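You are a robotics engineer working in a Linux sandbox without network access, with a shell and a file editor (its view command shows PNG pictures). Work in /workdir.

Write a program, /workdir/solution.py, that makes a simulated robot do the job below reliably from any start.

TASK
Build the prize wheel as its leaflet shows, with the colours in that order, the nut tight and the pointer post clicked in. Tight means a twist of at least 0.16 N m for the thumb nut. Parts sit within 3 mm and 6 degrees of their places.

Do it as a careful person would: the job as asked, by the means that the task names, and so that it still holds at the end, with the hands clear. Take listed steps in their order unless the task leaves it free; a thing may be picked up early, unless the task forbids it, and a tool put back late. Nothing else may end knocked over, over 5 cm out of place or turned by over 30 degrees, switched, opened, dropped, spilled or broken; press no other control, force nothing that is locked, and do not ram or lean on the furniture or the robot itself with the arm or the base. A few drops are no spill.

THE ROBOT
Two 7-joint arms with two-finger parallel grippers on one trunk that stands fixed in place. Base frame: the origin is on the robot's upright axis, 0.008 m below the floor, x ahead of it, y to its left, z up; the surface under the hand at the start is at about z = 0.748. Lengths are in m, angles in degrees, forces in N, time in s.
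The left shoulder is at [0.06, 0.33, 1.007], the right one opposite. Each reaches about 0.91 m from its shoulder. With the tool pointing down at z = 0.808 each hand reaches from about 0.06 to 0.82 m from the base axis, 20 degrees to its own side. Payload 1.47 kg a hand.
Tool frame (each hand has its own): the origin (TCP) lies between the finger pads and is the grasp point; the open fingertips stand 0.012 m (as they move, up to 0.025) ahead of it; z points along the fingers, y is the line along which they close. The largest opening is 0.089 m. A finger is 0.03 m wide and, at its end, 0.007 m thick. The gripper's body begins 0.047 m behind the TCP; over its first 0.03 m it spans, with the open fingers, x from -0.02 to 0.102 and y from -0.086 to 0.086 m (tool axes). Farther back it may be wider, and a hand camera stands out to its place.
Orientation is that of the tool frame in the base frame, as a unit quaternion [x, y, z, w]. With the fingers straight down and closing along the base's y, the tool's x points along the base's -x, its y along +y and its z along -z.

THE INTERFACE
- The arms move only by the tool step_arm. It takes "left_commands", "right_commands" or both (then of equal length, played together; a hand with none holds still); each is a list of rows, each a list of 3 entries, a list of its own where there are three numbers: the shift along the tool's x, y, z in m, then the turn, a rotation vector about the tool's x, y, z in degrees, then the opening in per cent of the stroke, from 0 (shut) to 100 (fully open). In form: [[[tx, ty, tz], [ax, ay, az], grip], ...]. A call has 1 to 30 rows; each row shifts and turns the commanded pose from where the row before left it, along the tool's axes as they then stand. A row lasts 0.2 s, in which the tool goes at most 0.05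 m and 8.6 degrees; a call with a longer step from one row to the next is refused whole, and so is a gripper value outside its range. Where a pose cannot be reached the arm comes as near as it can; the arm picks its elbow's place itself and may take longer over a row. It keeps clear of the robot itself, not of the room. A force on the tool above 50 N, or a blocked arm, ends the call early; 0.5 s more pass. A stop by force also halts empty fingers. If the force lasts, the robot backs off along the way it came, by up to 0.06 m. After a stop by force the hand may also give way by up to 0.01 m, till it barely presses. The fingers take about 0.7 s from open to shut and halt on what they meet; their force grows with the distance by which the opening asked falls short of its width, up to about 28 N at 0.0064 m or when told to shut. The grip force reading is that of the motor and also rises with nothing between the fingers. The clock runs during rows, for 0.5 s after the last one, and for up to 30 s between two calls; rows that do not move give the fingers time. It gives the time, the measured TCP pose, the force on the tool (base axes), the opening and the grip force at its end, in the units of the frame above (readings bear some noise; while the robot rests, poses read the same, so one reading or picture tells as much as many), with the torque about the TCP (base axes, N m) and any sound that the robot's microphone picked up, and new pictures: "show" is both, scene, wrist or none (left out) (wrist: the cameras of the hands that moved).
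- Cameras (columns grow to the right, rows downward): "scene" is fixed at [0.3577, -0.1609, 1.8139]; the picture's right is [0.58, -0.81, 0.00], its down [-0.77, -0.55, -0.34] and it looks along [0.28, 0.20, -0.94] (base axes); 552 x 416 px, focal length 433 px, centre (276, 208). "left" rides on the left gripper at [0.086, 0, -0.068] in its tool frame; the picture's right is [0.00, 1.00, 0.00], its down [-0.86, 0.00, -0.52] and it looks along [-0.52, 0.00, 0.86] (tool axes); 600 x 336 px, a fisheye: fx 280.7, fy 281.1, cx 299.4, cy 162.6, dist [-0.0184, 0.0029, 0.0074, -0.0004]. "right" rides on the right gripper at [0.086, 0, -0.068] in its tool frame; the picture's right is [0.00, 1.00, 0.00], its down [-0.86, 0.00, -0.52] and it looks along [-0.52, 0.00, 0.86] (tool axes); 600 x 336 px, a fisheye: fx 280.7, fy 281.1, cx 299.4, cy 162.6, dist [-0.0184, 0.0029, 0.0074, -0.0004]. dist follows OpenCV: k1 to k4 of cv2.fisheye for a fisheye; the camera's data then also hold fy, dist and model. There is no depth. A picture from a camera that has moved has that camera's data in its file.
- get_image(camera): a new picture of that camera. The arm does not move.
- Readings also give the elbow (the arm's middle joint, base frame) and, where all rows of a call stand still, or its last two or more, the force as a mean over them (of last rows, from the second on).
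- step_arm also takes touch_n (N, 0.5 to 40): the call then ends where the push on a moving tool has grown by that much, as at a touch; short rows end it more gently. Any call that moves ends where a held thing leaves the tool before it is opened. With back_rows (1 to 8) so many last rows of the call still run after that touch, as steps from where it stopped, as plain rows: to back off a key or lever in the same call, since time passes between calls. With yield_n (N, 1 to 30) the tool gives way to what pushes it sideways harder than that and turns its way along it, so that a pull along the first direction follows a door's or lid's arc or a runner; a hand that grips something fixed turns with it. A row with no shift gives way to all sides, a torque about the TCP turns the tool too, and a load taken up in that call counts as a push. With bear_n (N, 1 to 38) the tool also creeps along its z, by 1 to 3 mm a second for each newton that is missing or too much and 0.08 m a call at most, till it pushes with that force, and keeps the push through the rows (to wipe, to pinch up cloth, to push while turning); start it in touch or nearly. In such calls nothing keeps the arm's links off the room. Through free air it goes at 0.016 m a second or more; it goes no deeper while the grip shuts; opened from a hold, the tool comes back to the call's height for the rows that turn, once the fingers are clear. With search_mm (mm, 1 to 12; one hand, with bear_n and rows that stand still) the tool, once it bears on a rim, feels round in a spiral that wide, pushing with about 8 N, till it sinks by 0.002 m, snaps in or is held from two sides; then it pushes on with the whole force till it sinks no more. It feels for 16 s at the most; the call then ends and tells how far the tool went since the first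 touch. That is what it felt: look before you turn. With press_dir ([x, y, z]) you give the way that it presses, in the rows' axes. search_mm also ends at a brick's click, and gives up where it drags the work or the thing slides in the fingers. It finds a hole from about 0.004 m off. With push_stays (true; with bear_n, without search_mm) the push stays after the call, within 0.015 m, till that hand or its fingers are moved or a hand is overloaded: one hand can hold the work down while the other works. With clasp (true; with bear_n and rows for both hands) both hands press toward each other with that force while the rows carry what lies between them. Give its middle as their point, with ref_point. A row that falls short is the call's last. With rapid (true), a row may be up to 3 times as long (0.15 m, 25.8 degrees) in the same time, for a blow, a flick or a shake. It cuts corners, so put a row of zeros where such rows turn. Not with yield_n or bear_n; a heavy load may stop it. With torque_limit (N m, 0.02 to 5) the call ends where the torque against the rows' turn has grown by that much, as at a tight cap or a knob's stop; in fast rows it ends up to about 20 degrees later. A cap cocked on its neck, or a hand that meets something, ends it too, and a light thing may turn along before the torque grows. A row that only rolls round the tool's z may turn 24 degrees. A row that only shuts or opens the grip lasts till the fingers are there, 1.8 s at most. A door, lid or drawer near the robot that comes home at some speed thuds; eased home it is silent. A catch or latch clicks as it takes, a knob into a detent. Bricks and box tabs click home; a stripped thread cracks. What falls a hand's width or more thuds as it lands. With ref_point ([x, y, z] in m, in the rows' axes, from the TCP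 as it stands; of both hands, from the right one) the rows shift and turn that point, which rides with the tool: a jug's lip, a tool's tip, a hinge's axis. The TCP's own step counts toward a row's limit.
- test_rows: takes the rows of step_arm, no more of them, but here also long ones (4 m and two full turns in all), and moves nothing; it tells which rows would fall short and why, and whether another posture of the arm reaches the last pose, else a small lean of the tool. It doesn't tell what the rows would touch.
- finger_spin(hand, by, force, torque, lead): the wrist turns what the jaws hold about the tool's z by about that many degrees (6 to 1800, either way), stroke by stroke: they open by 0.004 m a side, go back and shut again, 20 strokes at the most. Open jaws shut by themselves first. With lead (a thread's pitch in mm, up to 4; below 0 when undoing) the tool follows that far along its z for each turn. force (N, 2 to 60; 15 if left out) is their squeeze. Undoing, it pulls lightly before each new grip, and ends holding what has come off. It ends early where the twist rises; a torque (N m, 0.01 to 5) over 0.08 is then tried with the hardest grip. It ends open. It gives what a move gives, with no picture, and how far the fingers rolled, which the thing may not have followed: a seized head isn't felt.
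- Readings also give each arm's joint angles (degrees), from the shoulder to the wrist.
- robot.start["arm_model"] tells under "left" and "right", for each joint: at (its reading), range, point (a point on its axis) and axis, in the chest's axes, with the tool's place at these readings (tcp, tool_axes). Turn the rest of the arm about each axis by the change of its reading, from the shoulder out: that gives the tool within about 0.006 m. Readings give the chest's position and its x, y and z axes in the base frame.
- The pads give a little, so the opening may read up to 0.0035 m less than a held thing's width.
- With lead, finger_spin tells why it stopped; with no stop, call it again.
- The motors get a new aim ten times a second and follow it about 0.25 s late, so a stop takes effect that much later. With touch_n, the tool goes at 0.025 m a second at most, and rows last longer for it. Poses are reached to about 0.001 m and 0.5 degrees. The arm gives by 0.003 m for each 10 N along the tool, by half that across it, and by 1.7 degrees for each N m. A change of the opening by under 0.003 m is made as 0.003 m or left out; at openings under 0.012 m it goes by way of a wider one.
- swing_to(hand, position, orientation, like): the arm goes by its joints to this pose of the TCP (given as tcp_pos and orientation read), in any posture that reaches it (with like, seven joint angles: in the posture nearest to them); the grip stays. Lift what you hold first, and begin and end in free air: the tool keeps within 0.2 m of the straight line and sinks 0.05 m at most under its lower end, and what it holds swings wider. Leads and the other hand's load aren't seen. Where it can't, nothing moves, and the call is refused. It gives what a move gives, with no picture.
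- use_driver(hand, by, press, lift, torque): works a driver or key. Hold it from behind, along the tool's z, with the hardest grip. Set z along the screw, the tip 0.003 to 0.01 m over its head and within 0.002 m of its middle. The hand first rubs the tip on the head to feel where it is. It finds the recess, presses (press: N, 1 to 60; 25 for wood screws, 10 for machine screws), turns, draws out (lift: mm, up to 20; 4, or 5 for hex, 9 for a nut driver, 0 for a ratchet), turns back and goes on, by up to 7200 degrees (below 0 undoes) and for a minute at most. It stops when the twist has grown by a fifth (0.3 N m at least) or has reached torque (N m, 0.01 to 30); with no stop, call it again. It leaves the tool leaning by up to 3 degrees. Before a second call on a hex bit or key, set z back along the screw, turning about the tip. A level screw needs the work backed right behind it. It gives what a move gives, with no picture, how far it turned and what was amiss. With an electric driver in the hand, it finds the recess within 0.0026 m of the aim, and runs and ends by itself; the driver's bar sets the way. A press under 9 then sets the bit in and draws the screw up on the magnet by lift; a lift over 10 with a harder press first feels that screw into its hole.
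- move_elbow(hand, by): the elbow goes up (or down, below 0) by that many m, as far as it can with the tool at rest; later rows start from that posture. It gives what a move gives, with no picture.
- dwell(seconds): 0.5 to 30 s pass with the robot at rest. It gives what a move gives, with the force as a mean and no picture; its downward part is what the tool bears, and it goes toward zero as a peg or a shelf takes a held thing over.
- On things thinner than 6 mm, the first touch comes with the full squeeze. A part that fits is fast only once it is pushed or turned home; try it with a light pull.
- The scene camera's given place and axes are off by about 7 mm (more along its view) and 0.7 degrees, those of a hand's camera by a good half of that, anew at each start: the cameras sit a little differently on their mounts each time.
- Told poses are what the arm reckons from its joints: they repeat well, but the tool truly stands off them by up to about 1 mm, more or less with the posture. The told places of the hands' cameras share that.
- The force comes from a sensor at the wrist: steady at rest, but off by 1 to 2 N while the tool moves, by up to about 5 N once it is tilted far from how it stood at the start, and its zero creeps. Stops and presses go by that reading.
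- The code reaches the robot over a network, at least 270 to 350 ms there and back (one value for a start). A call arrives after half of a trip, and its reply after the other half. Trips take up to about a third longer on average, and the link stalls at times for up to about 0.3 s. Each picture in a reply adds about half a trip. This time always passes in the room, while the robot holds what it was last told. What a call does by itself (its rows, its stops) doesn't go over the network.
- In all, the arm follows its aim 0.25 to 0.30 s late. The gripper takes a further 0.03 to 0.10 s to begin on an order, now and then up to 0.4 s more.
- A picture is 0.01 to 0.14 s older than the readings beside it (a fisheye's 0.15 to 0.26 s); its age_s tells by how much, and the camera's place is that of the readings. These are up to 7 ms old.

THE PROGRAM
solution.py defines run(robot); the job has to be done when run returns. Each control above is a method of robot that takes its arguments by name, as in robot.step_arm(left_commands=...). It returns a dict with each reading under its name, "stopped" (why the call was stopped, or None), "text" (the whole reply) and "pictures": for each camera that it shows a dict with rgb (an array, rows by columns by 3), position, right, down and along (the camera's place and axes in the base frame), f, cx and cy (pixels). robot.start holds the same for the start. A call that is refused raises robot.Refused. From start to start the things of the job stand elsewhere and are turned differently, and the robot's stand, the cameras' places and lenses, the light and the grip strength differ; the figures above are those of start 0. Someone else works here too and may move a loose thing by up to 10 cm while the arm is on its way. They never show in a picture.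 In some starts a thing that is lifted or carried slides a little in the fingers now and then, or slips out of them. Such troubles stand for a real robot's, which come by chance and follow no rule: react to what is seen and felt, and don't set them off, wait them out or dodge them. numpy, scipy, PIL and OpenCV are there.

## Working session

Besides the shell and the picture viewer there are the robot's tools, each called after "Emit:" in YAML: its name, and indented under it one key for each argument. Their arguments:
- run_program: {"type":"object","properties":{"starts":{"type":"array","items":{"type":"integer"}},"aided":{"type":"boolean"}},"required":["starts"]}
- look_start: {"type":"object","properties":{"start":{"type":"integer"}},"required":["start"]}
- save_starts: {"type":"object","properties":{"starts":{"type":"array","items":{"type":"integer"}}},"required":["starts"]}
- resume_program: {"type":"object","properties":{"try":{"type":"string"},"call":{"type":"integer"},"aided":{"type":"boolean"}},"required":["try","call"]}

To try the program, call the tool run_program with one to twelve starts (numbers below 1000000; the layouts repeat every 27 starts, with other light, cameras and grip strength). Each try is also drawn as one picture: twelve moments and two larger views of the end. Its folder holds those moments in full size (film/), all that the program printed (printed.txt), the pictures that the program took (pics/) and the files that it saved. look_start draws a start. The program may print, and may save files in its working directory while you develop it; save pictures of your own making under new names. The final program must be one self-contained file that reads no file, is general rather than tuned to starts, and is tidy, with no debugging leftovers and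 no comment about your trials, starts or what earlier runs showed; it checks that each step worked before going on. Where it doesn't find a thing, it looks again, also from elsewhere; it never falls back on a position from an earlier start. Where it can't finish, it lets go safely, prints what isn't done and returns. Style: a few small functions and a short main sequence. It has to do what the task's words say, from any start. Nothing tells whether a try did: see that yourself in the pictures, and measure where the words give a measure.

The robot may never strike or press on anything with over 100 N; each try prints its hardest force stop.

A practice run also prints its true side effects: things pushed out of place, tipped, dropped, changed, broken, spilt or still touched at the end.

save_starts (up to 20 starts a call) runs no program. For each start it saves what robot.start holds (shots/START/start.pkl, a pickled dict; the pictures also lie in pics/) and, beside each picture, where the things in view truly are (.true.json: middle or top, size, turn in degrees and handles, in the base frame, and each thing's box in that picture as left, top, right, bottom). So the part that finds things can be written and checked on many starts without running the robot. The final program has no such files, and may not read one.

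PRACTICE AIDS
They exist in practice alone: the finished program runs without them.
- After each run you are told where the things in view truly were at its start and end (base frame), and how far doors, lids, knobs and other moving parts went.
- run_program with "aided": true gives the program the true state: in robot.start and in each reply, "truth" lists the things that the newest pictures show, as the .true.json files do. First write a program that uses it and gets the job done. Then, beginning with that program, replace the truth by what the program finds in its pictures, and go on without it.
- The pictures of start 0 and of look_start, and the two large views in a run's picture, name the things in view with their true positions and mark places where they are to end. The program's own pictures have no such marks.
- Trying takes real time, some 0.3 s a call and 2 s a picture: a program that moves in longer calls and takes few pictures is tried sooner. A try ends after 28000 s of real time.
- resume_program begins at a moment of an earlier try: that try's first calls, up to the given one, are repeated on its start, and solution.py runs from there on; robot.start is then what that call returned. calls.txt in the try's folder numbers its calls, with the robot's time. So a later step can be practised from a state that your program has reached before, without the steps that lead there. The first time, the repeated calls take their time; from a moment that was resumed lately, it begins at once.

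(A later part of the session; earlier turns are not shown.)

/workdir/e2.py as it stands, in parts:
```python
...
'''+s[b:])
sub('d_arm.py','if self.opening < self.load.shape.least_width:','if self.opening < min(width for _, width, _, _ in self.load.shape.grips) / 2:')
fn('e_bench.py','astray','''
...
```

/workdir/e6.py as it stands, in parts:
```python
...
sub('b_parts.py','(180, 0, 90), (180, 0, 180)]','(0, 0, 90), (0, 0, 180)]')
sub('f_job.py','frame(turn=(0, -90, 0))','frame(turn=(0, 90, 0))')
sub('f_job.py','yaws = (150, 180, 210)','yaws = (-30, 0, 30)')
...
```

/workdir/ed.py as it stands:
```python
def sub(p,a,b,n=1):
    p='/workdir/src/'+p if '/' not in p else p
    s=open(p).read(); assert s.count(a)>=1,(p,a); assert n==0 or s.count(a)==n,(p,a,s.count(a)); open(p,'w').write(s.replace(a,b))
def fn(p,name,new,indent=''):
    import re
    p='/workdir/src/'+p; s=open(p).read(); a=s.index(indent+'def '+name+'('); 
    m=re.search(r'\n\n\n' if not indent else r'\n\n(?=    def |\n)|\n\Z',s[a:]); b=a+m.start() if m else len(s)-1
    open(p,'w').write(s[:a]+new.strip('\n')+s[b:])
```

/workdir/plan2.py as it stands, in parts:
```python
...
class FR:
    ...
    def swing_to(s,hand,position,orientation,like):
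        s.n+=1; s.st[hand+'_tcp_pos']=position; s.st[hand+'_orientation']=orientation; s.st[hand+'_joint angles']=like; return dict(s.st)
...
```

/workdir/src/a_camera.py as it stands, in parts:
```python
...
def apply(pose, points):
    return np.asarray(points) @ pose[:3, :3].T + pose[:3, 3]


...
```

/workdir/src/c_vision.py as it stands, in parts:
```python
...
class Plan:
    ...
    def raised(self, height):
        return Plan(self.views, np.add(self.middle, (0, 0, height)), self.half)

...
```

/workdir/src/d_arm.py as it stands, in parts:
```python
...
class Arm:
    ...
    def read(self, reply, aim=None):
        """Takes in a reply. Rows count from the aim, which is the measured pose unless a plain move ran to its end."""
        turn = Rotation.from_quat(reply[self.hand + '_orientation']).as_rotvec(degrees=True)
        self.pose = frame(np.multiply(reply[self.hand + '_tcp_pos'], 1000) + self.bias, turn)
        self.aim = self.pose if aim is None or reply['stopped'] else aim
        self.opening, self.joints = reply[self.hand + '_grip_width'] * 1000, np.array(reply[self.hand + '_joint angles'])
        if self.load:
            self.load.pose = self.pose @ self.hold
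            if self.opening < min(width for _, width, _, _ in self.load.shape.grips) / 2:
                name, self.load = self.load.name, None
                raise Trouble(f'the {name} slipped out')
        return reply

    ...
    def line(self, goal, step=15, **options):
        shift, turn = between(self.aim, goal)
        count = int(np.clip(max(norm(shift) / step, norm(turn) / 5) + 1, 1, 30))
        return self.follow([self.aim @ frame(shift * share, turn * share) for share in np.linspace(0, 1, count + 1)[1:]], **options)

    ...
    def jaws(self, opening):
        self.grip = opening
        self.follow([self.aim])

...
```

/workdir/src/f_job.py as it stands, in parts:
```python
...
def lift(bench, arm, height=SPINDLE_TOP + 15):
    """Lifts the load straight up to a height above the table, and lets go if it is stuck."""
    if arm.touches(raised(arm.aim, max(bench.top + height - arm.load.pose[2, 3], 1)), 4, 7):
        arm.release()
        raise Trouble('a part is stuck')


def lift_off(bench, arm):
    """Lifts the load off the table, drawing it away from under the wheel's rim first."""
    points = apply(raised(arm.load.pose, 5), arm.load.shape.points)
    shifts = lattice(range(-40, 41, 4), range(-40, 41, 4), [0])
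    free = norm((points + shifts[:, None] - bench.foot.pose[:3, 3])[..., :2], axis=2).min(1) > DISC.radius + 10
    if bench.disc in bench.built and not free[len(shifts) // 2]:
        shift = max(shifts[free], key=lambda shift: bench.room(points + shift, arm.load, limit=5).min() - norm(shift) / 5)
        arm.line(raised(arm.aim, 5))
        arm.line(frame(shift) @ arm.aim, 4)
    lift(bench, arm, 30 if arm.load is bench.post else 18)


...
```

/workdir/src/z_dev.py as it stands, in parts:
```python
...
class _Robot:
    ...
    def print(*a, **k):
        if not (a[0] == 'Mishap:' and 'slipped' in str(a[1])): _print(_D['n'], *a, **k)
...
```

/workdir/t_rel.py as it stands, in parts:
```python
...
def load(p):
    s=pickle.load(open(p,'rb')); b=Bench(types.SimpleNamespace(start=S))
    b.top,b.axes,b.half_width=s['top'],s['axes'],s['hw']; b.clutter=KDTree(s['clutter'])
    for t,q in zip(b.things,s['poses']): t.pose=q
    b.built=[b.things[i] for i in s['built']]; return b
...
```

```bash
cd /workdir && cp final_v1.py solution.py && cat src/z_dev.py mk.sh one.sh lg.sh && cat src/c_vision.py
```

```text
# ================= development only =================
import pickle, time, traceback, os
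np.set_printoptions(suppress=True, precision=1, linewidth=220)
_D = dict(n=0, t=0, truth=[], log=None, bench=None, img={}, depth=0)
def LOG(*a):
    if _D['log'] is None: _D['log'] = open('log.txt', 'w')
    __import__('builtins').print(*a, file=_D['log'], flush=True)
class _Robot:
    def __init__(s, r): s.r = r; s.start = r.start; s.Refused = r.Refused
    def __getattr__(s, name):
        def call(**kw):
            _D['n'] += 1
            hand = kw.get('hand') or ('left' if 'left_commands' in kw else 'right')
            opts = {k: v for k, v in kw.items() if k not in ('hand', 'left_commands', 'right_commands', 'position', 'orientation', 'like', 'press_dir')}
            try: r = getattr(s.r, name)(**kw)
            except s.Refused as e:
                LOG('   #', _D['n'], name, hand, 'REFUSED', e, kw); raise
            _D['pics'] = _D.get('pics', 0) + len(r.get('pictures') or ())
            if r.get('truth'): _D['truth'] = r['truth']
            if 'time_s' not in r: return r
            ex = [l[:150] for l in r['text'].split('\n') if l and not l.startswith(('left_', 'right_', 'chest', 'time_s', 'picture', 'truth')) and 'joints allow' not in l]
            LOG('   #', _D['n'], r['time_s'], name[:5], hand[0], len(kw.get(hand + '_commands', [])) or '', opts or '', np.array(r[hand + '_tcp_pos']) * 1000, 'F', r[hand + '_ft_force'], 'Tz', r[hand + '_wrist_torque'][2], 'w', round(r[hand + '_grip_width'] * 1000, 1),
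                np.int32(r[hand + '_joint angles']) if name == 'swing_to' else '', ex or '')
            if any('heard' in l and 'snap' not in l for l in ex): print('#', _D['n'], [l for l in ex if 'heard' in l])
            return r
        return call
def _true(thing):
    best = None
    for t in _D['truth']:
        n = t['name']
        if not all(w in n for w in thing.name.split()) or (thing.name == 'pointer' and 'post' in n): continue
        c = np.array(t['centre']) * 1000; p = flat(c[0], c[1], t['foot_top_z'][0] * 1000, t['yaw'] + 90)
        p = p @ (flat(-30.3) if 'foot' in n else flat(28.8) if 'wedge' in n else flat(yaw=180) @ flat(-20.3) if n == 'red pointer' else flat())
        if best is None or apart(p, thing.pose) < best[0]: best = apart(p, thing.pose), p, t
    if best is None: return ''
    return f"err {(thing.pose - best[1])[:3, 3]} {wrap(yaw_of(thing.pose) - yaw_of(best[1]), thing.shape.period or .01):.1f} tilt {best[2]['tilt']}"
_view_init = View.__init__
def _vi(self, picture, arm):
    _view_init(self, picture, arm); self.state = dict(mount=arm.mount.copy(), bias=arm.bias.copy(), pose=arm.pose, opening=arm.opening, hand=arm.hand, lens={k: v for k, v in picture.items() if k != 'rgb'})
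View.__init__ = _vi
_fit = fit
def fit(views, things, spread, others=(), pivot=None, **kw):
    if len(views) == 1 and _D['bench']:
        b = _D['bench']; _D.setdefault('fits', []).append(dict(n=_D['n'], pic=_D['pics'], arm=views[0].state, things=[b.things.index(t) for t in things], poses=[t.pose for t in b.things],
                                                               spread=spread, others=[b.things.index(t) for t in others], pivot=pivot, truth=_D['truth'], top=b.top))
    p0 = things[0].pose; pv = p0 if pivot is None else pivot
    q = _fit(views, things, spread, others, pivot, **kw)
    if 'quiet' in _D:
        _D['quiet'].append((round(float(q), 2), [things[0].upright, *things[0].upright.fallen].index(things[0].shape), round(p0[2, 3] - _D['bench'].top))); return q
    LOG('  fit', things[0].name, len(things), round(q, 2), *between(pv, things[0].pose @ inv(p0) @ pv), 'at', things[0].pose[:3, 3], round(yaw_of(things[0].pose), 1), _true(things[0]) if len(views) == 1 else '', views[0].mount.round(2).tolist() if kw else '')
    if len(views) == 1:
        v = views[0]; key = _D['n']
        if key not in _D['img']:
            img = ((v.lens['rgb'][..., ::-1] / 255.) ** .75 * 255).astype(np.uint8); img[v.clear == 0] = img[v.clear == 0] * (1, .7, .7)
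            _D['img'] = {key: cv2.resize(img, None, fx=2, fy=2, interpolation=cv2.INTER_CUBIC)}; col = (255, 0, 255)
        else: col = (255, 255, 0)
        img = _D['img'][key]
        for u in (v.project(visible_edges(v, things, others)[0]) + .5) * 2 - .5: cv2.circle(img, (int(round(u[0])), int(round(u[1]))), 1, col, -1)
        cv2.imwrite(f'fit_{key:03d}.jpg', img[::-1, ::-1][:, 200:1000])
    return q
_find = find
def find(b, thing, plan, *a, **kw):
    views = plan.views
    if not kw.get('dropped'): return _find(b, thing, plan, *a)
    _D.setdefault('fits', []).append(dict(seek=1, n=_D['n'], pic=_D['pics'], arm=views[-1].state, views=[v.state for v in views], things=[b.things.index(thing)], poses=[t.pose for t in b.things],
        truth=_D['truth'], top=b.top, axes=b.axes, hw=b.half_width, tones=[a.table_tone for a in b.arms], built=[b.things.index(t) for t in b.built]))
    _D['quiet'] = []; r = _find(b, thing, plan, *a, **kw); q = _D.pop('quiet')
    LOG('  FIND', thing.name, r, 'shape', [thing.upright, *thing.upright.fallen].index(thing.shape), *([] if thing.pose is None else [thing.pose[:3, 3] - (0, 0, b.top), round(yaw_of(thing.pose)), 'lean', round(np.degrees(np.arccos(min(thing.pose[2, 2], 1)))), _true(thing)]), sorted(q)[::-1][:4])
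    ims = []
    for v in views[-2:] if thing.pose is not None else []:
        img = cv2.resize(((v.lens['rgb'][..., ::-1] / 255.) ** .75 * 255).astype(np.uint8), None, fx=2, fy=2, interpolation=cv2.INTER_CUBIC)
        for u in (v.project(visible_edges(v, [thing], b.others())[0]) + .5) * 2 - .5: cv2.circle(img, (int(round(u[0])), int(round(u[1]))), 1, (255, 0, 255), -1)
        ims.append(cv2.getRectSubPix(img, (300, 300), tuple(map(float, np.clip(2 * v.project(thing.pose[:3, 3]), 150, (1050, 520)))))[::-1, ::-1])
    if ims: cv2.imwrite(f"seek_{_D['n']:03d}.jpg", np.hstack(ims))
    return r
_best_place = Plan.best_place
def _bp(self, shape, colour, *a):
    r = _best_place(self, shape, colour, *a); 'quiet' in _D or LOG('  place', colour, round(shape.radius), round(float(r[0]), 2), r[1][:3, 3], round(yaw_of(r[1]))); return r
Plan.best_place = _bp
def _wrap(name):
    f = globals()[name]
    def g(*a, **k):
        what = ' '.join(x.name if isinstance(x, Thing) else x.hand for x in a if isinstance(x, (Thing, Arm)))
        t = time.process_time(); LOG('>', name, what)
        if isinstance(a[0], Bench): _D['bench'] = a[0]
        if name == 'assemble': _save(a[0])
        try: r = f(*a, **k)
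        except Trouble as e:
            if not getattr(e, 'said', 0): e.said = 1; LOG('! TROUBLE', name, what, e); _DROP or print('#', _D['n'], end=' ')
            raise
        if name == 'read_leaflet': _D['colours'] = r
        if isinstance(r, Grasp): LOG('<', name, what, round(r.cost, 1), r.arm and (r.arm.hand, round(bearing_of(r.tool[:, 1]) + 90), round(bearing_of((-r.tool[2, 2], r.tool[2, 0])))), 'cpu', round(time.process_time() - t, 1))
        elif isinstance(r, (bool, np.bool_, float, str)) or name == 'read_leaflet': LOG('<', name, what, r)
        return r
    globals()[name] = g
def _save(b):
    pickle.dump(dict(colours=_D.get('colours'), top=b.top, axes=b.axes, hw=b.half_width, clutter=np.int16(b.clutter.data[b.beyond(level(b.clutter.data, 0)) < 160]), poses=[t.pose for t in b.things], built=[b.things.index(t) for t in b.built],
                     arms=[(a.mount, a.bias, a.table_tone) for a in b.arms]), open(f"state_{_D['n']:03d}.pkl", 'wb'))
for _n in 'survey feel_table calibrate read_leaflet assemble fetch best_grasp locate seek take_hold set_down bring slide_on lay_in screw_on click_in check_seat let_go review true_up lead_by_peg turn_wheel lift relay_grasp drag_clear'.split(): _wrap(_n)
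_DROP = {}
if _DROP:
    _print = print
    def print(*a, **k):
        if not (a[0] == 'Mishap:' and 'slipped' in str(a[1])): _print(_D['n'], *a, **k)
    _rng = np.random.default_rng(int(time.time() * 1000) % 2 ** 31); _swing = Arm.swing; _left = {}
    def _dropswing(self, pose):
        t = self.load; far = apart(self.aim, pose)
        if t and _left.setdefault(t, _DROP.get(t.name.split()[-1], 0)) > 0 and (_rng.random() < .35 or apart(pose, _D['bench'].foot.pose) < (135 if t.name[:2] == 'po' else 100)):
            if _DROP.get('high'): pose = raised(pose, _DROP['high']); self.line(raised(self.aim, _DROP['high']))
            if _DROP.get('flip') and t.upright in (WEDGE, POINTER, NUT):
                pose = raised(self.aim, _D['bench'].top + 62 - t.pose[2, 3]); self.line(pose); a = _rng.uniform(-50, 50) + self.azimuth(pose[:3, 3])
                pose = about(flat(*pose[:3, 3], a), (0, 0, 0, 0, -_rng.uniform(40, 55) + bearing_of((-pose[2, 2], pose[2, 0])), 0)) @ pose; self.line(pose)
            _left[t] -= 1; shift, turn = between(self.aim, pose); n = int(max(norm(shift) / 24, norm(turn) / 7, 2)) + 1; k = int(_rng.integers(0, n)); w = self.opening
            ps = [self.aim @ frame(shift * s, turn * s) for s in np.linspace(0, 1, n + 1)]; ps += [ps[-1]] * 2
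            rows = [[(a / 1000).tolist(), b.tolist(), (w + 12) / .888 if i >= k else 0] for i, (a, b) in enumerate(between(p, q) for p, q in zip(ps, ps[1:]))]
            self.load = None; self.call(self.robot.step_arm, pose, **{self.hand + '_commands': rows}); t.pose = pose @ self.hold
            self.jaws(FULL_OPENING); self.line(stand_off(self.aim, 50)); v = self.view(); cv2.imwrite(f"drop_{_D['n']:03d}.jpg", v.lens['rgb'][..., ::-1])
            LOG('DROP', t.name, k, n, 'h', round(t.pose[2, 3] - _D['bench'].top), _true(t)); self.line(pose); self.load = t; self.jaws(0)
        _swing(self, pose)
    Arm.swing = _dropswing
    if _DROP.get('skip'):
        _asm = assemble; _seek = seek
        def seek(b, t):
            _left[t.name] = _left.get(t.name, 0) + 1
            if _left[t.name] > 7: raise KeyError(t.name)
            _seek(b, t)
        def assemble(b, t, *a, **k):
            _left[t.name] = 0
            try: _asm(b, t, *a, **k)
            except (Trouble, KeyError) as e: print('SKIP', t.name); LOG('SKIP', t.name); let_go(b)
_RESUME = None
if _RESUME:
    _S = pickle.loads(_RESUME); _todo = _S['built'][1:]; _assemble = assemble
    def survey(b, *_):
        b.top, b.axes, b.half_width = _S['top'], _S['axes'], _S['hw']; b.clutter = KDTree(_S['clutter']) if 'clutter' in _S else None
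        for t, p in zip(b.things, _S['poses']): t.pose = p
        for a, v in zip(b.arms, _S['arms']): a.mount, a.bias, a.table_tone = v
        _D['n'] = _S['n']
    def read_leaflet(b): return _S.get('colours') or ['red', 'yellow', 'blue', 'green'] * 2
    def assemble(b, *a, **k):
        if _todo: b.built.append(b.things[_todo.pop(0)])
        else: _assemble(b, *a, **k)
_run = run
def run(robot):
    try: _run(_Robot(robot))
    except Exception: LOG(traceback.format_exc()); print(traceback.format_exc()[-700:])
    pickle.dump(_D.get('fits'), open('fits.pkl', 'wb'))
    print('calls', _D['n'], 'cpu', round(time.process_time()))
#!/bin/bash
# mk.sh [final | runs/X/state_N.pkl]
cd /workdir; cat src/[a-y]_*.py > solution.py; [ "$1" = final ] || cat src/z_dev.py >> solution.py
python - "$1" <<'P'
import sys,ast,pickle,re
s=open('/workdir/solution.py').read(); a=sys.argv[1]
if a.endswith('.pkl'):
    d=pickle.load(open(a,'rb')); d['n']=int(re.search(r'state_(\d+)',a)[1]); s=s.replace('_RESUME = None','_RESUME = %r'%pickle.dumps(d)); open('/workdir/solution.py','w').write(s)
import os
if os.environ.get('DROP'): s=s.replace('_DROP = {}','_DROP = dict(%s)'%os.environ['DROP']); open('/workdir/solution.py','w').write(s)
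ast.parse(s); print(s.count('\n'),'lines')
P
#!/bin/bash
# one.sh state.pkl 'code using b'
cd /workdir; ./mk.sh $1; cat >> solution.py <<P
def build(b):
    survey(b); b.built = [b.things[i] for i in _S['built']]
    near = lambda x, y: min((w for w in b.wedges if w not in b.built), key=lambda w: apart(w.pose, flat(x, y)))
    $2
P
#!/bin/bash
# lg.sh run from [to]
L=$(ls -d /workdir/runs/$1/ | tail -1)log.txt
sed -n "/$2/,/${3:-ZZZZ}/p" $L | grep -v "^   #.* swing [lr] .*\] *$\|^> \|  place" | sed 's/; the commanded pose.*//; s/; the comm.*//; s/the force on the tool changed by as much as was asked/TOUCH/; s/ (\(left\|right\) hand)//; s/the \(left\|right\) tool went since the first touch/went/; s/ step_//; s/stopped in //; s/^   //' | tr -d "'{}\"" | tr -s ' ' | cut -c1-${W:-190}


# ---------------------------------------------------------------- measuring by edges

# Which way the colour (in Lab) changes on entering a thing of that colour; for the others, any change is an edge.
ENTERING = {'red': (0, 0.85, 0.5), 'yellow': (0, 0, 1), 'green': (0, -0.85, 0.5), 'blue': (0, 0, -1), 'white': (1, 0, 0)}


def visible_edges(view, things, others):
    """Points on the things' edges that the view can show, points a little further along, and the change of colour there."""
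    eye, edges = view.camera()[:3, 3], []
    for thing in things:
        points = apply(thing.pose, thing.shape.points)
        side = np.sign((eye - points) @ (thing.pose @ thing.shape.stand)[:3, 2])
        edges.append((points, apply(thing.pose, thing.shape.ahead), np.outer(side, ENTERING.get(thing.colour, (0, 0, 0)))))
    points, ahead, entering = map(np.vstack, zip(*edges))
    shown = view.shows(points)
    for thing in {*things, *others}:
        shown[shown] = ~thing.hides(points[shown], eye)
    return points[shown], ahead[shown], entering[shown]


def edge_peaks(view, pixels, across, entering, reach):
    """The four strongest colour steps on a line through each pixel: where they lie and how much they count."""
    steps = np.arange(-reach - 1, reach + 1.1, 0.5)
    line = pixels[:, None] + steps[:, None] * across[:, None]
    strip = sum(sample(view.lab, line + across[:, None, ::-1] * (k, -k), cv2.INTER_CUBIC) for k in (-1, 0, 1)) / 3
    change = strip[:, 2:] - strip[:, :-2]
    slope = np.where(entering.any(1)[:, None], (change * entering[:, None]).sum(2).clip(0), norm(change, axis=2))
    before, here, after = slope[:, :-2], slope[:, 1:-1], slope[:, 2:]
    peak = here * (here >= before) * (here > after) * sample(view.clear, line[:, 2:-2], cv2.INTER_NEAREST)
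    place = steps[2:-2] + np.clip((before - after) / np.minimum(before - 2 * here + after, -1e-6), -1, 1) / 4
    best = np.argsort(-peak, 1)[:, :4]
    strength = np.take_along_axis(peak, best, 1) ** 2
    return np.take_along_axis(place, best, 1), strength / (strength + 6)


def best_match(slopes, places, weights, reach):
    """The unknowns (in units of their spread) that put the most points on edges, and each point's match."""
    guesses = np.random.default_rng(0).uniform(-1.2, 1.2, (40, slopes.shape[1]))
    guesses[0] = 0
    for blur in np.geomspace(max(reach / 6, 0.7), 0.7, 10):
        misses = places - (guesses @ slopes.T)[..., None]
        matches = weights * np.exp(-0.5 * (misses / blur) ** 2)
        miss, match = np.take_along_axis(misses, matches.argmax(2)[..., None], 2)[..., 0], matches.max(2)
        stiffness = slopes.T * match[:, None] @ slopes + np.eye(slopes.shape[1])
        guesses += np.linalg.solve(stiffness, (match * miss @ slopes - guesses)[..., None])[..., 0]
    best = np.argmax(match.sum(1) - (guesses ** 2).sum(1))
    return guesses[best], match[best]


def fit(views, things, spread, others=(), pivot=None, mount_spread=(0,) * 6):
    """Moves the things as one until their edges lie on those in the views, and gives the share that do.

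    spread bounds the shift and the turn in the pivot's axes; with mount_spread the camera's mount is fitted too.
    """
    pivot = things[0].pose if pivot is None else pivot
    spread = np.array([*spread, *mount_spread], float)
    for share in (1, 0.5, 0.25):
        changes, rows = np.diag(spread * share)[spread > 0], []
        for view in views:
            points, ahead, entering = visible_edges(view, things, others)
            if len(points) < 12:
                continue
            pixels = view.project(points)
            across = unit(view.project(ahead) - pixels)[:, ::-1] * (1, -1)
            moves = [about(view.camera(), -change[6:]) @ about(pivot, change[:6]) for change in changes / 100]
            slopes = np.transpose([((view.project(apply(move, points)) - pixels) * across).sum(1) * 100 for move in moves])
            reach = int(min(2 + 1.3 * norm(slopes, axis=1).max(), 40))
            rows.append((slopes, *edge_peaks(view, pixels, across, entering, reach)))
        if not rows:
            return 0
        amounts, match = best_match(*map(np.vstack, zip(*rows)), reach)
        change = amounts @ changes
        views[0].mount += change[6:]
        move(things, about(pivot, change[:6]))
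    return match.mean()


def fit_from(starts, views, things, spread, others=(), pivot=None):
    """Fits from each of the starts (a pose of the first thing, how unlikely it is) and keeps the best outcome."""
    trials = []
    for pose, doubt in starts:
        move(things, pose @ inv(things[0].pose))
        trials.append((fit(views, things, spread, others, pivot) - doubt, things[0].pose))
    match, pose = max(trials, key=lambda trial: trial[0])
    move(things, pose @ inv(things[0].pose))
    return match


# ---------------------------------------------------------------- finding by colour and outline

# Bounds of hue, chroma and lightness, all taken against the table's own colour.
COLOURS = {
    'red': ((15, 48), (0.35, 9), (-9, 9)),
    'yellow': ((68, 100), (0.35, 9), (-9, 9)),
    'green': ((112, 178), (0.18, 9), (-9, 9)),
    'blue': ((-140, -85), (0.12, 9), (-9, 9)),
    'wood': ((52, 71), (0.3, 0.9), (-9, 9)),
    'black': ((-180, 180), (0, 0.25), (-9, 0)),
    'white': ((-180, 180), (0, 0.3), (-0.2, 9)),
    'paper': ((-180, 180), (0, 0.3), (-0.2, 9)),
    'steel': ((-180, 180), (0, 0.35), (-0.7, 9)),
    'brass': ((60, 110), (0, 9), (-9, 9)),
    'table': ((-180, 180), (0, 0.06), (-0.6, 0.25)),
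    'shaded table': ((-160, -100), (0, 0.16), (-0.6, 0.15)),
}
CELL = 2


def edge_field(image, faint):
    """Two channels that tell the direction of the edges in an image, whatever their contrast."""
    across, down = (np.atleast_3d(cv2.Scharr(image, -1, *order)) / 32 for order in ((1, 0), (0, 1)))
    field = np.dstack([(across ** 2 - down ** 2).sum(2), (2 * across * down).sum(2)])
    return field / (norm(field, axis=2, keepdims=True) + np.float32(faint ** 2))


def overlap(image, pattern):
    return cv2.filter2D(image, -1, pattern, borderType=cv2.BORDER_CONSTANT)


def has_colour(tone, colour):
    """Black counts by its depth, pale and shiny things by their warmth or glare: so they stand out in any light or shadow."""
    red, green, blue = np.moveaxis(tone, -1, 0)
    tint = (red - green, (red + green) / 2 - blue)
    hue, chroma, lightness = bearing_of(tint), np.hypot(*tint), (red + green + blue) / 3
    inside = np.all([(low <= value) & (value <= high) for value, (low, high) in zip((hue, chroma, lightness), COLOURS[colour])], 0)
    if colour in ('white', 'paper', 'steel', 'brass'):
        glare = (lightness > 0.15) & (chroma < 0.3)
        return (inside | glare) * np.clip((red - blue) / 0.11 + lightness.clip(0) / 0.3, -1, 1.2)
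    return inside * (-2 * lightness if colour == 'black' else 1)


class Plan:
    """What some views show of low things on a level plane, as seen from straight above."""

    def __init__(self, views, middle, half):
        self.views, self.middle, self.half = views, middle, half
        xs, ys = (np.arange(-h, h, CELL) + m for h, m in zip(half, middle))
        self.points = lattice(xs, ys, [middle[2]]).reshape(len(xs), len(ys), 3)
        tone = edges = total = 0
        for view in views:
            pixels = view.project(self.points + (0, 0, 8))
            weight = sample(view.clear, pixels, cv2.INTER_NEAREST) * unit(view.camera()[:3, 3] - self.points)[..., 2] ** 12
            weight = np.float32(weight[..., None])
            image = sample(view.tone, pixels)
            tone, edges, total = tone + weight * image, edges + weight * edge_field(image, 0.04), total + weight
        self.seen, self.edges = total[..., 0] > 1e-7, cv2.GaussianBlur(edges / (total + 1e-12), (0, 0), 0.7)
        self.tone = tone / (total + 1e-12)

    def raised(self, height):
        return Plan(self.views, np.add(self.middle, (0, 0, height)), self.half)

    def mask(self, colour):
        return np.float32(has_colour(self.tone, colour) * self.seen)

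    def best_place(self, shape, colour, allowed, turns=None):
        """Where among the allowed places a shape's colour and outline suit best: a score up to 1 and the pose."""
        turns = np.arange(0, shape.period or 1, 6) if turns is None else turns
        mask, half, found = self.mask(colour), int(shape.radius / CELL) + 8, []
        for turn in turns:
            inside = np.zeros((2 * half + 1,) * 2, np.float32)
            for corners in shape.corners:
                outline = apply(flat(yaw=turn), corners)[:, 1::-1] / CELL + half
                cv2.fillConvexPoly(inside, cv2.convexHull(np.int32(outline * 16)), 1, shift=4)
            around = cv2.dilate(inside, np.ones((11, 11))) - cv2.dilate(inside, np.ones((5, 5)))
            rim = edge_field(cv2.GaussianBlur(inside, (0, 0), 0.8), 0.4)
            rim /= norm(rim, axis=2).sum()
            filled = overlap(mask, inside / inside.sum() - around / around.sum()).clip(0, 1)
            edged = sum(map(overlap, cv2.split(self.edges), cv2.split(rim))).clip(0)
            score = allowed * np.sqrt(filled * edged) / overlap(np.float32(self.seen), inside / inside.sum()).clip(0.7)
            found.append((score.max(), flat(*self.points.reshape(-1, 3)[score.argmax()], turn)))
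        return max(found, key=lambda place: place[0])
```

```bash
cd /workdir && cat > solution.py <<'E'
import numpy as np
from scipy.spatial.transform import Rotation as R
def run(robot):
    keys = ('stopped', 'right_tcp_pos', 'right_ft_force', 'right_grip_width', 'right_grasp_force')
    up = R.from_quat(robot.start['right_orientation']).inv().apply([0, 0, 0.004]).tolist()
    z = [0, 0, 0]
    for rows in ([[z, z, 26]], [[up, z, 26]] * 7, [[z, z, 0]]):
        r = robot.step_arm(right_commands=rows); print([r[k] for k in keys])
    r = robot.swing_to(hand='right', position=[0.7621, -0.0192, 0.8433], orientation=[0.984, -0.032, 0.173, 0.009],
                       like=[29.4, 58.3, 0, 54.9, 0, 50.0, 34.3])
    print([r[k] for k in keys])
E
```

```text
(no output)
```

Emit:
resume_program:
  try: "048_start324013"
  call: 358

```text
start 324013: the program ran to its end; ended at 896 s after 4 calls; force stops 1, the hardest at 59 N; side effects: pw post is still touched; picture: runs/052_start324013/film.png
truly, at the start (base frame, m): spindle foot middle [0.666, -0.015, 0.772], turned -94.0 degrees; thrust bearing middle [0.46, 0.167, 0.742], turned 83.0 degrees; ribbed disc middle [0.567, -0.243, 0.751], turned -95.0 degrees; red prize wedge middle [0.696, 0.213, 0.75], turned 86.0 degrees; yellow prize wedge middle [0.59, 0.312, 0.75], turned -93.0 degrees; blue prize wedge middle [0.575, 0.161, 0.75], turned 64.0 degrees; green prize wedge middle [0.699, 0.412, 0.75], turned 143.0 degrees; red prize wedge middle [0.834, 0.307, 0.75], turned -5.0 degrees; yellow prize wedge middle [0.389, 0.284, 0.75], turned -109.0 degrees; blue prize wedge middle [0.72, 0.295, 0.75], turned -90.0 degrees; green prize wedge middle [0.47, -0.062, 0.75], turned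 -106.0 degrees; hub cover middle [0.702, 0.125, 0.746], turned 105.0 degrees; red pointer middle [0.783, -0.302, 0.745], turned 158.0 degrees; thumb nut middle [0.482, 0.24, 0.745], turned -76.0 degrees; pointer post middle [0.763, -0.132, 0.776], turned -94.0 degrees; lane divider middle [0.613, -0.424, 0.769], turned -94.0 degrees
truly, at the end (base frame, m): spindle foot middle [0.666, -0.015, 0.772], turned -94.0 degrees; thrust bearing middle [0.636, -0.013, 0.758], turned 80.0 degrees; ribbed disc middle [0.636, -0.013, 0.777], turned -94.0 degrees; red prize wedge middle [0.697, -0.018, 0.781], turned -94.0 degrees; yellow prize wedge middle [0.682, 0.026, 0.781], turned -49.0 degrees; blue prize wedge middle [0.641, 0.048, 0.781], turned -5.0 degrees; green prize wedge middle [0.676, -0.059, 0.781], turned -139.0 degrees; red prize wedge middle [0.576, -0.008, 0.781], turned 86.0 degrees; yellow prize wedge middle [0.59, -0.053, 0.781], turned 131.0 degrees; blue prize wedge middle [0.631, -0.074, 0.781], turned 176.0 degrees; green prize wedge middle [0.597, 0.033, 0.781], turned 40.0 degrees; hub cover middle [0.637, -0.013, 0.785], turned 100.0 degrees; red pointer middle [0.783, -0.302, 0.745], turned 158.0 degrees; thumb nut middle [0.636, -0.013, 0.803], turned 50.0 degrees; pointer post middle [0.765, -0.13, 0.776], turned -94.0 degrees; prize wheel leaflet middle [0.926, -0.003, 0.87], turned -94.0 degrees
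[None, [0.7639, -0.1312, 0.8028], [0.9, -0.4, 0.2], 0.0228, 0.1]
[None, [0.764, -0.1312, 0.8323], [0.4, 0.3, 0.0], 0.0228, 0.0]
[None, [0.764, -0.1312, 0.8318], [0.4, 0.3, 0.1], 0.01, 28.4]
['stopped (right hand): the force on the tool passed its limit at 59 N (the readings are from after the stop); the commanded pose is now the measured one', [0.7695, -0.1254, 0.8318], [-0.3, -3.4, 0.5], 0.01, 27.5]
```

```bash
cd /workdir && cp final_v1.py solution.py && for d in runs/047_* runs/040_*; do L=$d/log.txt; sed -n '/> take_hold post/,/> click_in/p' $L | grep "fit post" | tail -3 | sort -k4 -r | head -1 | cut -c1-90 | sed "s|^|$(basename $d) |"; done; grep -h -A5 "> take_hold" runs/047_*/log.txt | grep -B4 " 1  *\[" | awk '/take_hold/{n=$NF} /step_ [lr] 1  *\[/{for(i=1;i<=NF;i++) if($i=="w") print n, $(i+1)}' | sort | awk '{if(!($1 in a)||$2<a[$1])a[$1]=$2; if($2>b[$1])b[$1]=$2} END{for(k in a) print k,a[k],b[k]}'
```

```text
047_start2700   fit post 1 0.82 [-0.8  0.6  6. ] [ 0.  -0.9 -0. ] at [ 778.9 -122.8  776.1] -2.4  
047_start2701   fit post 1 0.56 [-0.6 -0.6  6.6] [-0. -1. -0.] at [ 758.7 -129.7  794.1] 0.7  
047_start2702   fit post 1 0.8 [-0.6 -0.2 -1.2] [-0.  -1.1 -0. ] at [ 755.3 -104.4  792.6] -2.3  
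047_start2703   fit post 1 0.65 [-0.2  0.1  5.3] [-0.  -1.4 -0. ] at [764.4  33.2 784.2] -1.1  
047_start2704   fit post 1 0.65 [-1.5  0.8  5.2] [ 0.  -2.1  0. ] at [ 766.6 -196.1  783.5] 174.7  
047_start2705   fit post 1 0.76 [-0.3  0.2 -0.2] [-0. -1.  0.] at [709.6 -14.5 780.1] 0.1  
047_start2708   fit post 1 0.55 [-0.9 -0.7 -1.4] [-0.  -1.4 -0. ] at [ 727.3 -124.1  776.7] -0.6  
047_start2709   fit post 1 0.67 [-0.6 -0.2  6.5] [ 0.  -0.4  0. ] at [753.9 -21.8 774.4] -0.5  
047_start2710   fit post 1 0.81 [-0.5  0.1  6.8] [ 0.  -0.9 -0. ] at [741.9 -95.2 777.6] 175.5  
047_start2715   fit post 1 0.82 [-0.5 -0.1  6.3] [ 0.  -1.2 -0. ] at [709.1 -86.2 774.8] -0.1  
047_start2716   fit post 1 0.79 [-1.6  0.4  3.1] [ 0.   2.4 -0. ] at [773.7  64.2 765. ] 2.6  
047_start2719   fit post 1 0.66 [ 0.3 -0.3  0.7] [ 0.  -0.5 -0. ] at [ 745.8 -128.   782.9] 0.2  
040_start2706   fit post 1 0.85 [0.  0.4 6.2] [ 0.  -0.9 -0. ] at [766.2 -43.1 777. ] 5.7  
040_start2707   fit post 1 0.69 [-0.6 -0.2  5.9] [ 0.  -1.4 -0. ] at [410.8 -11.9 785.9] 3.3  
040_start2711   fit post 1 0.62 [0.5 0.2 1.7] [ 0.   0.3 -0. ] at [773.3 -44.8 791.6] -3.8  
040_start2712   fit post 1 0.65 [ 1.9  0.1 -4.9] [ 0.  -0.1 -0. ] at [745.7  89.5 785.4] 2.5  
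040_start2713   fit post 1 0.8 [ 0.5  0.1 -1.3] [-0.  -0.5  0. ] at [760.7 -20.7 788.4] -3.7  
040_start2714   fit post 1 0.78 [-0.4  0.1  6.4] [-0.  -1.4 -0. ] at [ 770.  -162.7  781.4] 173.8  
040_start2718   fit post 1 0.71 [-1.1  0.4  4.2] [-0.  -1.5 -0. ] at [763.9  -4.1 788.4] 6.5  
040_start2720   fit post 1 0.72 [-0.9  0.4  4.3] [-0.  -0.8 -0. ] at [715.8  59.8 770.8] 1.3  
040_start2721   fit post 1 0.67 [-0.5 -0.9  5.7] [ 0.  -1.6 -0. ] at [799.1 -84.1 788. ] -2.9  
040_start2722   fit post 1 0.66 [-0.2  0.3 -1.1] [-0.  -0.6 -0. ] at [776.3 -22.9 774.9] 6.0  
040_start2723   fit post 1 0.69 [-0.5 -0.2  7.2] [-0.  -1.4 -0. ] at [631.8 -42.4 779.7] -1.0  
wedge 11.5 12.2
nut 27.5 30.0
bearing 36.9 40.0
pointer 0.0 32.3
disc 30.7 32.0
post 17.9 18.1
cover 50.4 52.2
```

```bash
cd /workdir && python - <<'E'
from ed import sub
sub('d_arm.py', "if self.opening < min(width for _, width, _, _ in self.load.shape.grips) / 2:", "if self.opening < 0.6 * min(width for _, width, _, _ in self.load.shape.grips):")
sub('f_job.py', "lift(bench, arm, 30 if arm.load is bench.post else 18)", "lift(bench, arm, 40 if arm.load is bench.post else 18)")
sub('f_job.py', '''"""Lifts the load off the table, drawing it away from under the wheel's rim first."""''',
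 '''"""Draws the load from under the wheel's rim and lifts it; the post so far that it leaves its holder even if it slides."""''')
E
ls runs/047_start2705/state_*; grep -n "> assemble post" -B2 runs/047_start2705/log.txt | cut -c1-80
```

```text
runs/047_start2705/state_078.pkl
runs/047_start2705/state_100.pkl
runs/047_start2705/state_121.pkl
runs/047_start2705/state_142.pkl
runs/047_start2705/state_162.pkl
runs/047_start2705/state_179.pkl
runs/047_start2705/state_196.pkl
runs/047_start2705/state_213.pkl
runs/047_start2705/state_231.pkl
runs/047_start2705/state_252.pkl
runs/047_start2705/state_272.pkl
runs/047_start2705/state_293.pkl
runs/047_start2705/state_344.pkl
runs/047_start2705/state_361.pkl
683-  fit blue wedge 1 0.76 [ 0.4 -0.5  0. ] [ 0.   0.  -0.1] at [ 583.8 -105.1 
684-  fit blue wedge 1 0.56 [-9.8 -0.8  0. ] [ 0.  -0.  -0.2] at [ 583.5 -103.9 
685:> assemble post foot
```

```bash
cd /workdir && ./mk.sh runs/047_start2705/state_344.pkl && cat >> solution.py <<'E'
_lift_off = lift_off; _slides = [28, 21]
def lift_off(b, arm):
    if arm.load is b.post and _slides:
        t, arm.load = arm.load, None
        arm.jaws(23); arm.line(raised(arm.aim, _slides.pop(0)), 4); arm.jaws(0)
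        arm.load = t; t.pose = arm.pose @ arm.hold
    _lift_off(b, arm)
E
```

```text
1484 lines
```

Emit:
resume_program:
  try: "047_start2705"
  call: 344

```text
start 2705: the program ran to its end; ended at 1246 s after 167 calls; force stops 0; side effects: none; picture: runs/053_start2705/film.png
truly, at the start (base frame, m): spindle foot middle [0.615, -0.015, 0.77], turned -90.0 degrees; thrust bearing middle [0.728, 0.092, 0.74], turned 80.0 degrees; ribbed disc middle [0.553, -0.233, 0.748], turned -2.0 degrees; red prize wedge middle [0.63, 0.215, 0.747], turned 90.0 degrees; yellow prize wedge middle [0.397, 0.129, 0.747], turned 163.0 degrees; blue prize wedge middle [0.516, 0.449, 0.747], turned 160.0 degrees; green prize wedge middle [0.646, 0.397, 0.747], turned 89.0 degrees; red prize wedge middle [0.649, 0.128, 0.747], turned -91.0 degrees; yellow prize wedge middle [0.533, 0.337, 0.747], turned -177.0 degrees; blue prize wedge middle [0.63, 0.295, 0.747], turned -90.0 degrees; green prize wedge middle [0.521, 0.16, 0.747], turned 64.0 degrees; hub cover middle [0.729, 0.212, 0.744], turned 84.0 degrees; red pointer middle [0.718, -0.221, 0.743], turned -7.0 degrees; thumb nut middle [0.778, 0.293, 0.743], turned 70.0 degrees; pointer post middle [0.72, -0.125, 0.773], turned -90.0 degrees; red plug middle [0.423, 0.576, 0.741], turned 180.0 degrees
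truly, at the end (base frame, m): spindle foot middle [0.615, -0.015, 0.77], turned -90.0 degrees; ribbed disc middle [0.585, -0.014, 0.774], turned 0.0 degrees; red prize wedge middle [0.524, -0.015, 0.778], turned 90.0 degrees; yellow prize wedge middle [0.628, 0.029, 0.778], turned -45.0 degrees; blue prize wedge middle [0.585, -0.076, 0.778], turned -179.0 degrees; green prize wedge middle [0.629, -0.058, 0.778], turned -134.0 degrees; red prize wedge middle [0.646, -0.014, 0.778], turned -90.0 degrees; yellow prize wedge middle [0.542, -0.058, 0.778], turned 135.0 degrees; blue prize wedge middle [0.584, 0.047, 0.778], turned 0.0 degrees; green prize wedge middle [0.54, 0.029, 0.778], turned 46.0 degrees; hub cover middle [0.585, -0.015, 0.783], turned 84.0 degrees; red pointer middle [0.691, -0.015, 0.807], turned -90.0 degrees; thumb nut middle [0.584, -0.015, 0.801], turned -144.0 degrees; pointer post middle [0.711, -0.015, 0.777], turned -91.0 degrees; blue plug middle [0.335, 0.572, 0.741], turned 180.0 degrees; red plug middle [0.423, 0.576, 0.741], turned 180.0 degrees
# 354 Mishap: the post slipped out
# 374 Mishap: the post slipped out
# 435 Mishap: the right arm has no clear way
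calls 511 cpu 27
```

```bash
cd /workdir && ./mk.sh final; W=150 ./lg.sh "053*" "assemble post" "assemble pointer" | head -60
```

```text
1334 lines
< best_grasp post 5.5 (right, 0, 10) cpu 0.0
# 347 896.3 r 2 show: wrist [ 715.5 -124.9 883.3] F [-0.1, 0.3, 0.5] Tz -0.01 w 67.8 
 fit post 1 0.37 [ 0.7 -0.4 0. ] [0. 0. 0.] at [ 719.6 -125.1 739.3] -0.2 
< locate post True
# 348 898.3 r 2 touch_n: 6 [ 720.2 -125.7 876.2] F [-0.1, 0.3, 0.5] Tz 0.0 w 32.0 
# 349 903.3 r 20 touch_n: 5 [ 720. -125.2 798.7] F [0.0, 0.3, 0.4] Tz 0.0 w 32.0 
# 350 904.9 r 1 [ 719.9 -125.2 798.6] F [-0.2, 0.2, 0.3] Tz 0.0 w 17.9 
# 351 906.5 r 1 [ 719.9 -125.2 798.6] F [-0.1, 0.3, 0.3] Tz 0.0 w 22.7 
# 352 909.0 r 8 [ 719.8 -124.8 826.6] F [-0.1, 0.4, 0.3] Tz -0.01 w 22.7 
# 353 910.7 r 1 [ 719.7 -124.8 826.2] F [0.0, 0.5, 0.4] Tz -0.01 w 9.9 
# 354 912.2 r 3 touch_n: 7 [ 719.4 -125.1 835.2] F [0.0, 0.6, 0.0] Tz -0.01 w 9.9 
! TROUBLE lift right the post slipped out
# 355 913.5 r 1 [ 719.5 -125.1 835. ] F [-0.1, 0.4, 0.4] Tz 0.0 w 22.1 
# 356 915.4 r 5 [ 719.5 -124.9 895.3] F [0.0, 0.4, 0.2] Tz -0.01 w 22.1 
# 357 917.2 r 1 [ 719.7 -124.8 895.2] F [-0.1, 0.4, 0.4] Tz 0.0 w 89.0 
# 359 920.6 r 2 show: wrist [558.3 -30.6 934.7] F [-0.1, 0.1, 0.5] Tz 0.0 w 89.0 
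 fit disc 10 0.54 [ 0. -0. 0.] [0. 0. 0.] at [584.3 -15.1 761.3] -134.9 
 fit disc 10 0.57 [ 0. -0. 0.] [ 0. 0. -0.] at [584.3 -15.1 761.3] -90.0 
 fit disc 10 0.52 [-0. -0. 0.] [0. 0. 0.] at [584.3 -15.1 761.3] -44.9 
 fit disc 10 0.72 [-0. -0.1 0. ] [0. 0. 0.] at [584.3 -15.1 761.3] 0.1 
 fit disc 10 0.54 [-0. 0. 0.] [0. 0. 0.] at [584.3 -15.1 761.3] 45.1 
 fit disc 10 0.57 [-0. 0. 0.] [ 0. 0. -0.] at [584.3 -15.1 761.3] 90.0 
 fit disc 10 0.52 [0. 0. 0.] [0. 0. 0.] at [584.3 -15.1 761.3] 135.1 
 fit disc 10 0.72 [0. 0.1 0. ] [0. 0. 0.] at [584.3 -15.1 761.3] -179.9 
 fit disc 10 0.72 [-0. -0. 0.] [ 0. 0. -0.] at [584.3 -15.1 761.3] 0.1 
 fit foot 3 0.61 [0. 0. 0.] [ 0. 0. -0.] at [584.3 -15.1 735.3] 0.0 
# 361 926.4 r 2 show: wrist [ 703.8 -177.1 935.5] F [-0.1, 0.4, 0.5] Tz -0.02 w 89.0 
# 363 929.2 r 2 show: wrist [676.9 -91. 935.4] F [-0.2, 0.3, 0.6] Tz -0.01 w 89.0 
 FIND post True shape 0 [ 719.3 -124.9 4. ] 0 lean 0 [(0.5, 0, 4), (0.3, 1, 16), (0.3, 1, 13), (0.29, 1, 17)]
< best_grasp post 4.8 (right, 0, 10) cpu 0.0
# 365 936.0 r 2 show: wrist [ 715.4 -125.4 883. ] F [0.0, 0.3, 0.5] Tz 0.0 w 67.8 
 fit post 1 0.4 [0.1 0. 0. ] [0. 0. 0.] at [ 719.4 -124.9 739.3] -0.2 
< locate post True
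# 366 937.5 r 2 touch_n: 6 [ 719.8 -125.3 876.1] F [0.0, 0.2, 0.6] Tz 0.01 w 32.0 
# 367 942.4 r 20 touch_n: 5 [ 719.5 -125.1 798.3] F [-0.2, 0.3, 0.7] Tz 0.0 w 32.0 
# 368 943.7 r 1 [ 719.6 -125. 798.8] F [0.0, 0.5, 0.8] Tz 0.0 w 17.9 
# 369 945.3 r 1 [ 719.8 -125. 798.9] F [0.0, 0.3, 0.7] Tz 0.0 w 22.7 
# 370 947.4 r 6 [ 719.2 -125.3 819.4] F [0.0, 0.4, 0.5] Tz 0.0 w 22.7 
# 371 948.8 r 1 [ 719.4 -125.2 819.7] F [0.0, 0.5, 0.5] Tz 0.0 w 17.9 
# 372 950.4 r 4 touch_n: 7 [ 719.9 -125.2 834.3] F [-0.1, 0.3, -0.1] Tz 0.0 w 17.9 
< fetch post foot 4.8 (right, 0, 10) cpu 0.1
# 374 952.8 r 2 show: wrist [709.9 -14.8 840.2] F [-0.1, 0.6, 0.5] Tz 0.0 w 0.0 [row 1: the held thing left the tool
! TROUBLE bring foot the post slipped out
# 375 954.3 r 1 [709.9 -15.1 840. ] F [0.0, 0.3, 0.4] Tz 0.0 w 12.2 
# 376 956.1 r 5 [710. -15. 899.3] F [0.0, 0.4, 0.2] Tz -0.01 w 12.2 
# 377 957.8 r 1 [710.1 -14.9 899.6] F [0.0, 0.4, 0.6] Tz 0.0 w 89.0 
# 379 961.6 r 2 show: wrist [558.3 -30.7 935.5] F [-0.1, 0.5, 0.5] Tz -0.02 w 89.0 
 fit disc 10 0.54 [-0.2 -0.2 0. ] [0. 0. 0.] at [584.2 -14.8 761.3] -134.9 
 fit disc 10 0.58 [-0.3 -0. 0. ] [ 0. 0. -0.] at [584.3 -14.8 761.3] -90.0 
 fit disc 10 0.52 [-0.2 0.2 0. ] [0. 0. 0.] at [584.2 -14.8 761.3] -44.9 
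 fit disc 10 0.73 [-0. 0.3 0. ] [0. 0. 0.] at [584.2 -14.8 761.3] 0.1 
 fit disc 10 0.54 [0.2 0.2 0. ] [0. 0. 0.] at [584.2 -14.8 761.3] 45.1 
 fit disc 10 0.58 [0.3 0. 0. ] [ 0. 0. -0.] at [584.3 -14.8 761.3] 90.0 
 fit disc 10 0.52 [ 0.2 -0.2 0. ] [0. 0. 0.] at [584.2 -14.8 761.3] 135.1 
 fit disc 10 0.73 [ 0. -0.3 0. ] [0. 0. 0.] at [584.2 -14.8 761.3] -179.9 
 fit disc 10 0.73 [-0. 0. 0.] [ 0. 0. -0.] at [584.2 -14.8 761.3] 0.1 
 fit foot 3 0.64 [-0. 0. 0.] [0. 0. 0.1] at [584.2 -14.8 735.3] 0.1 
# 381 967.2 r 2 show: wrist [673.7 -82.5 935.9] F [-0.1, 0.3, 0.7] Tz -0.01 w 89.0 
# 383 969.9 r 2 show: wrist [634.2 -1.4 935.7] F [-0.2, 0.1, 0.5] Tz -0.01 w 89.0 
 FIND post True shape 1 [750.5 -40.5 0. ] -129 lean 0 [(0.76, 1, 16), (0.76, 1, 12), (0.76, 1, 6), (0.76, 1, 0)]
```

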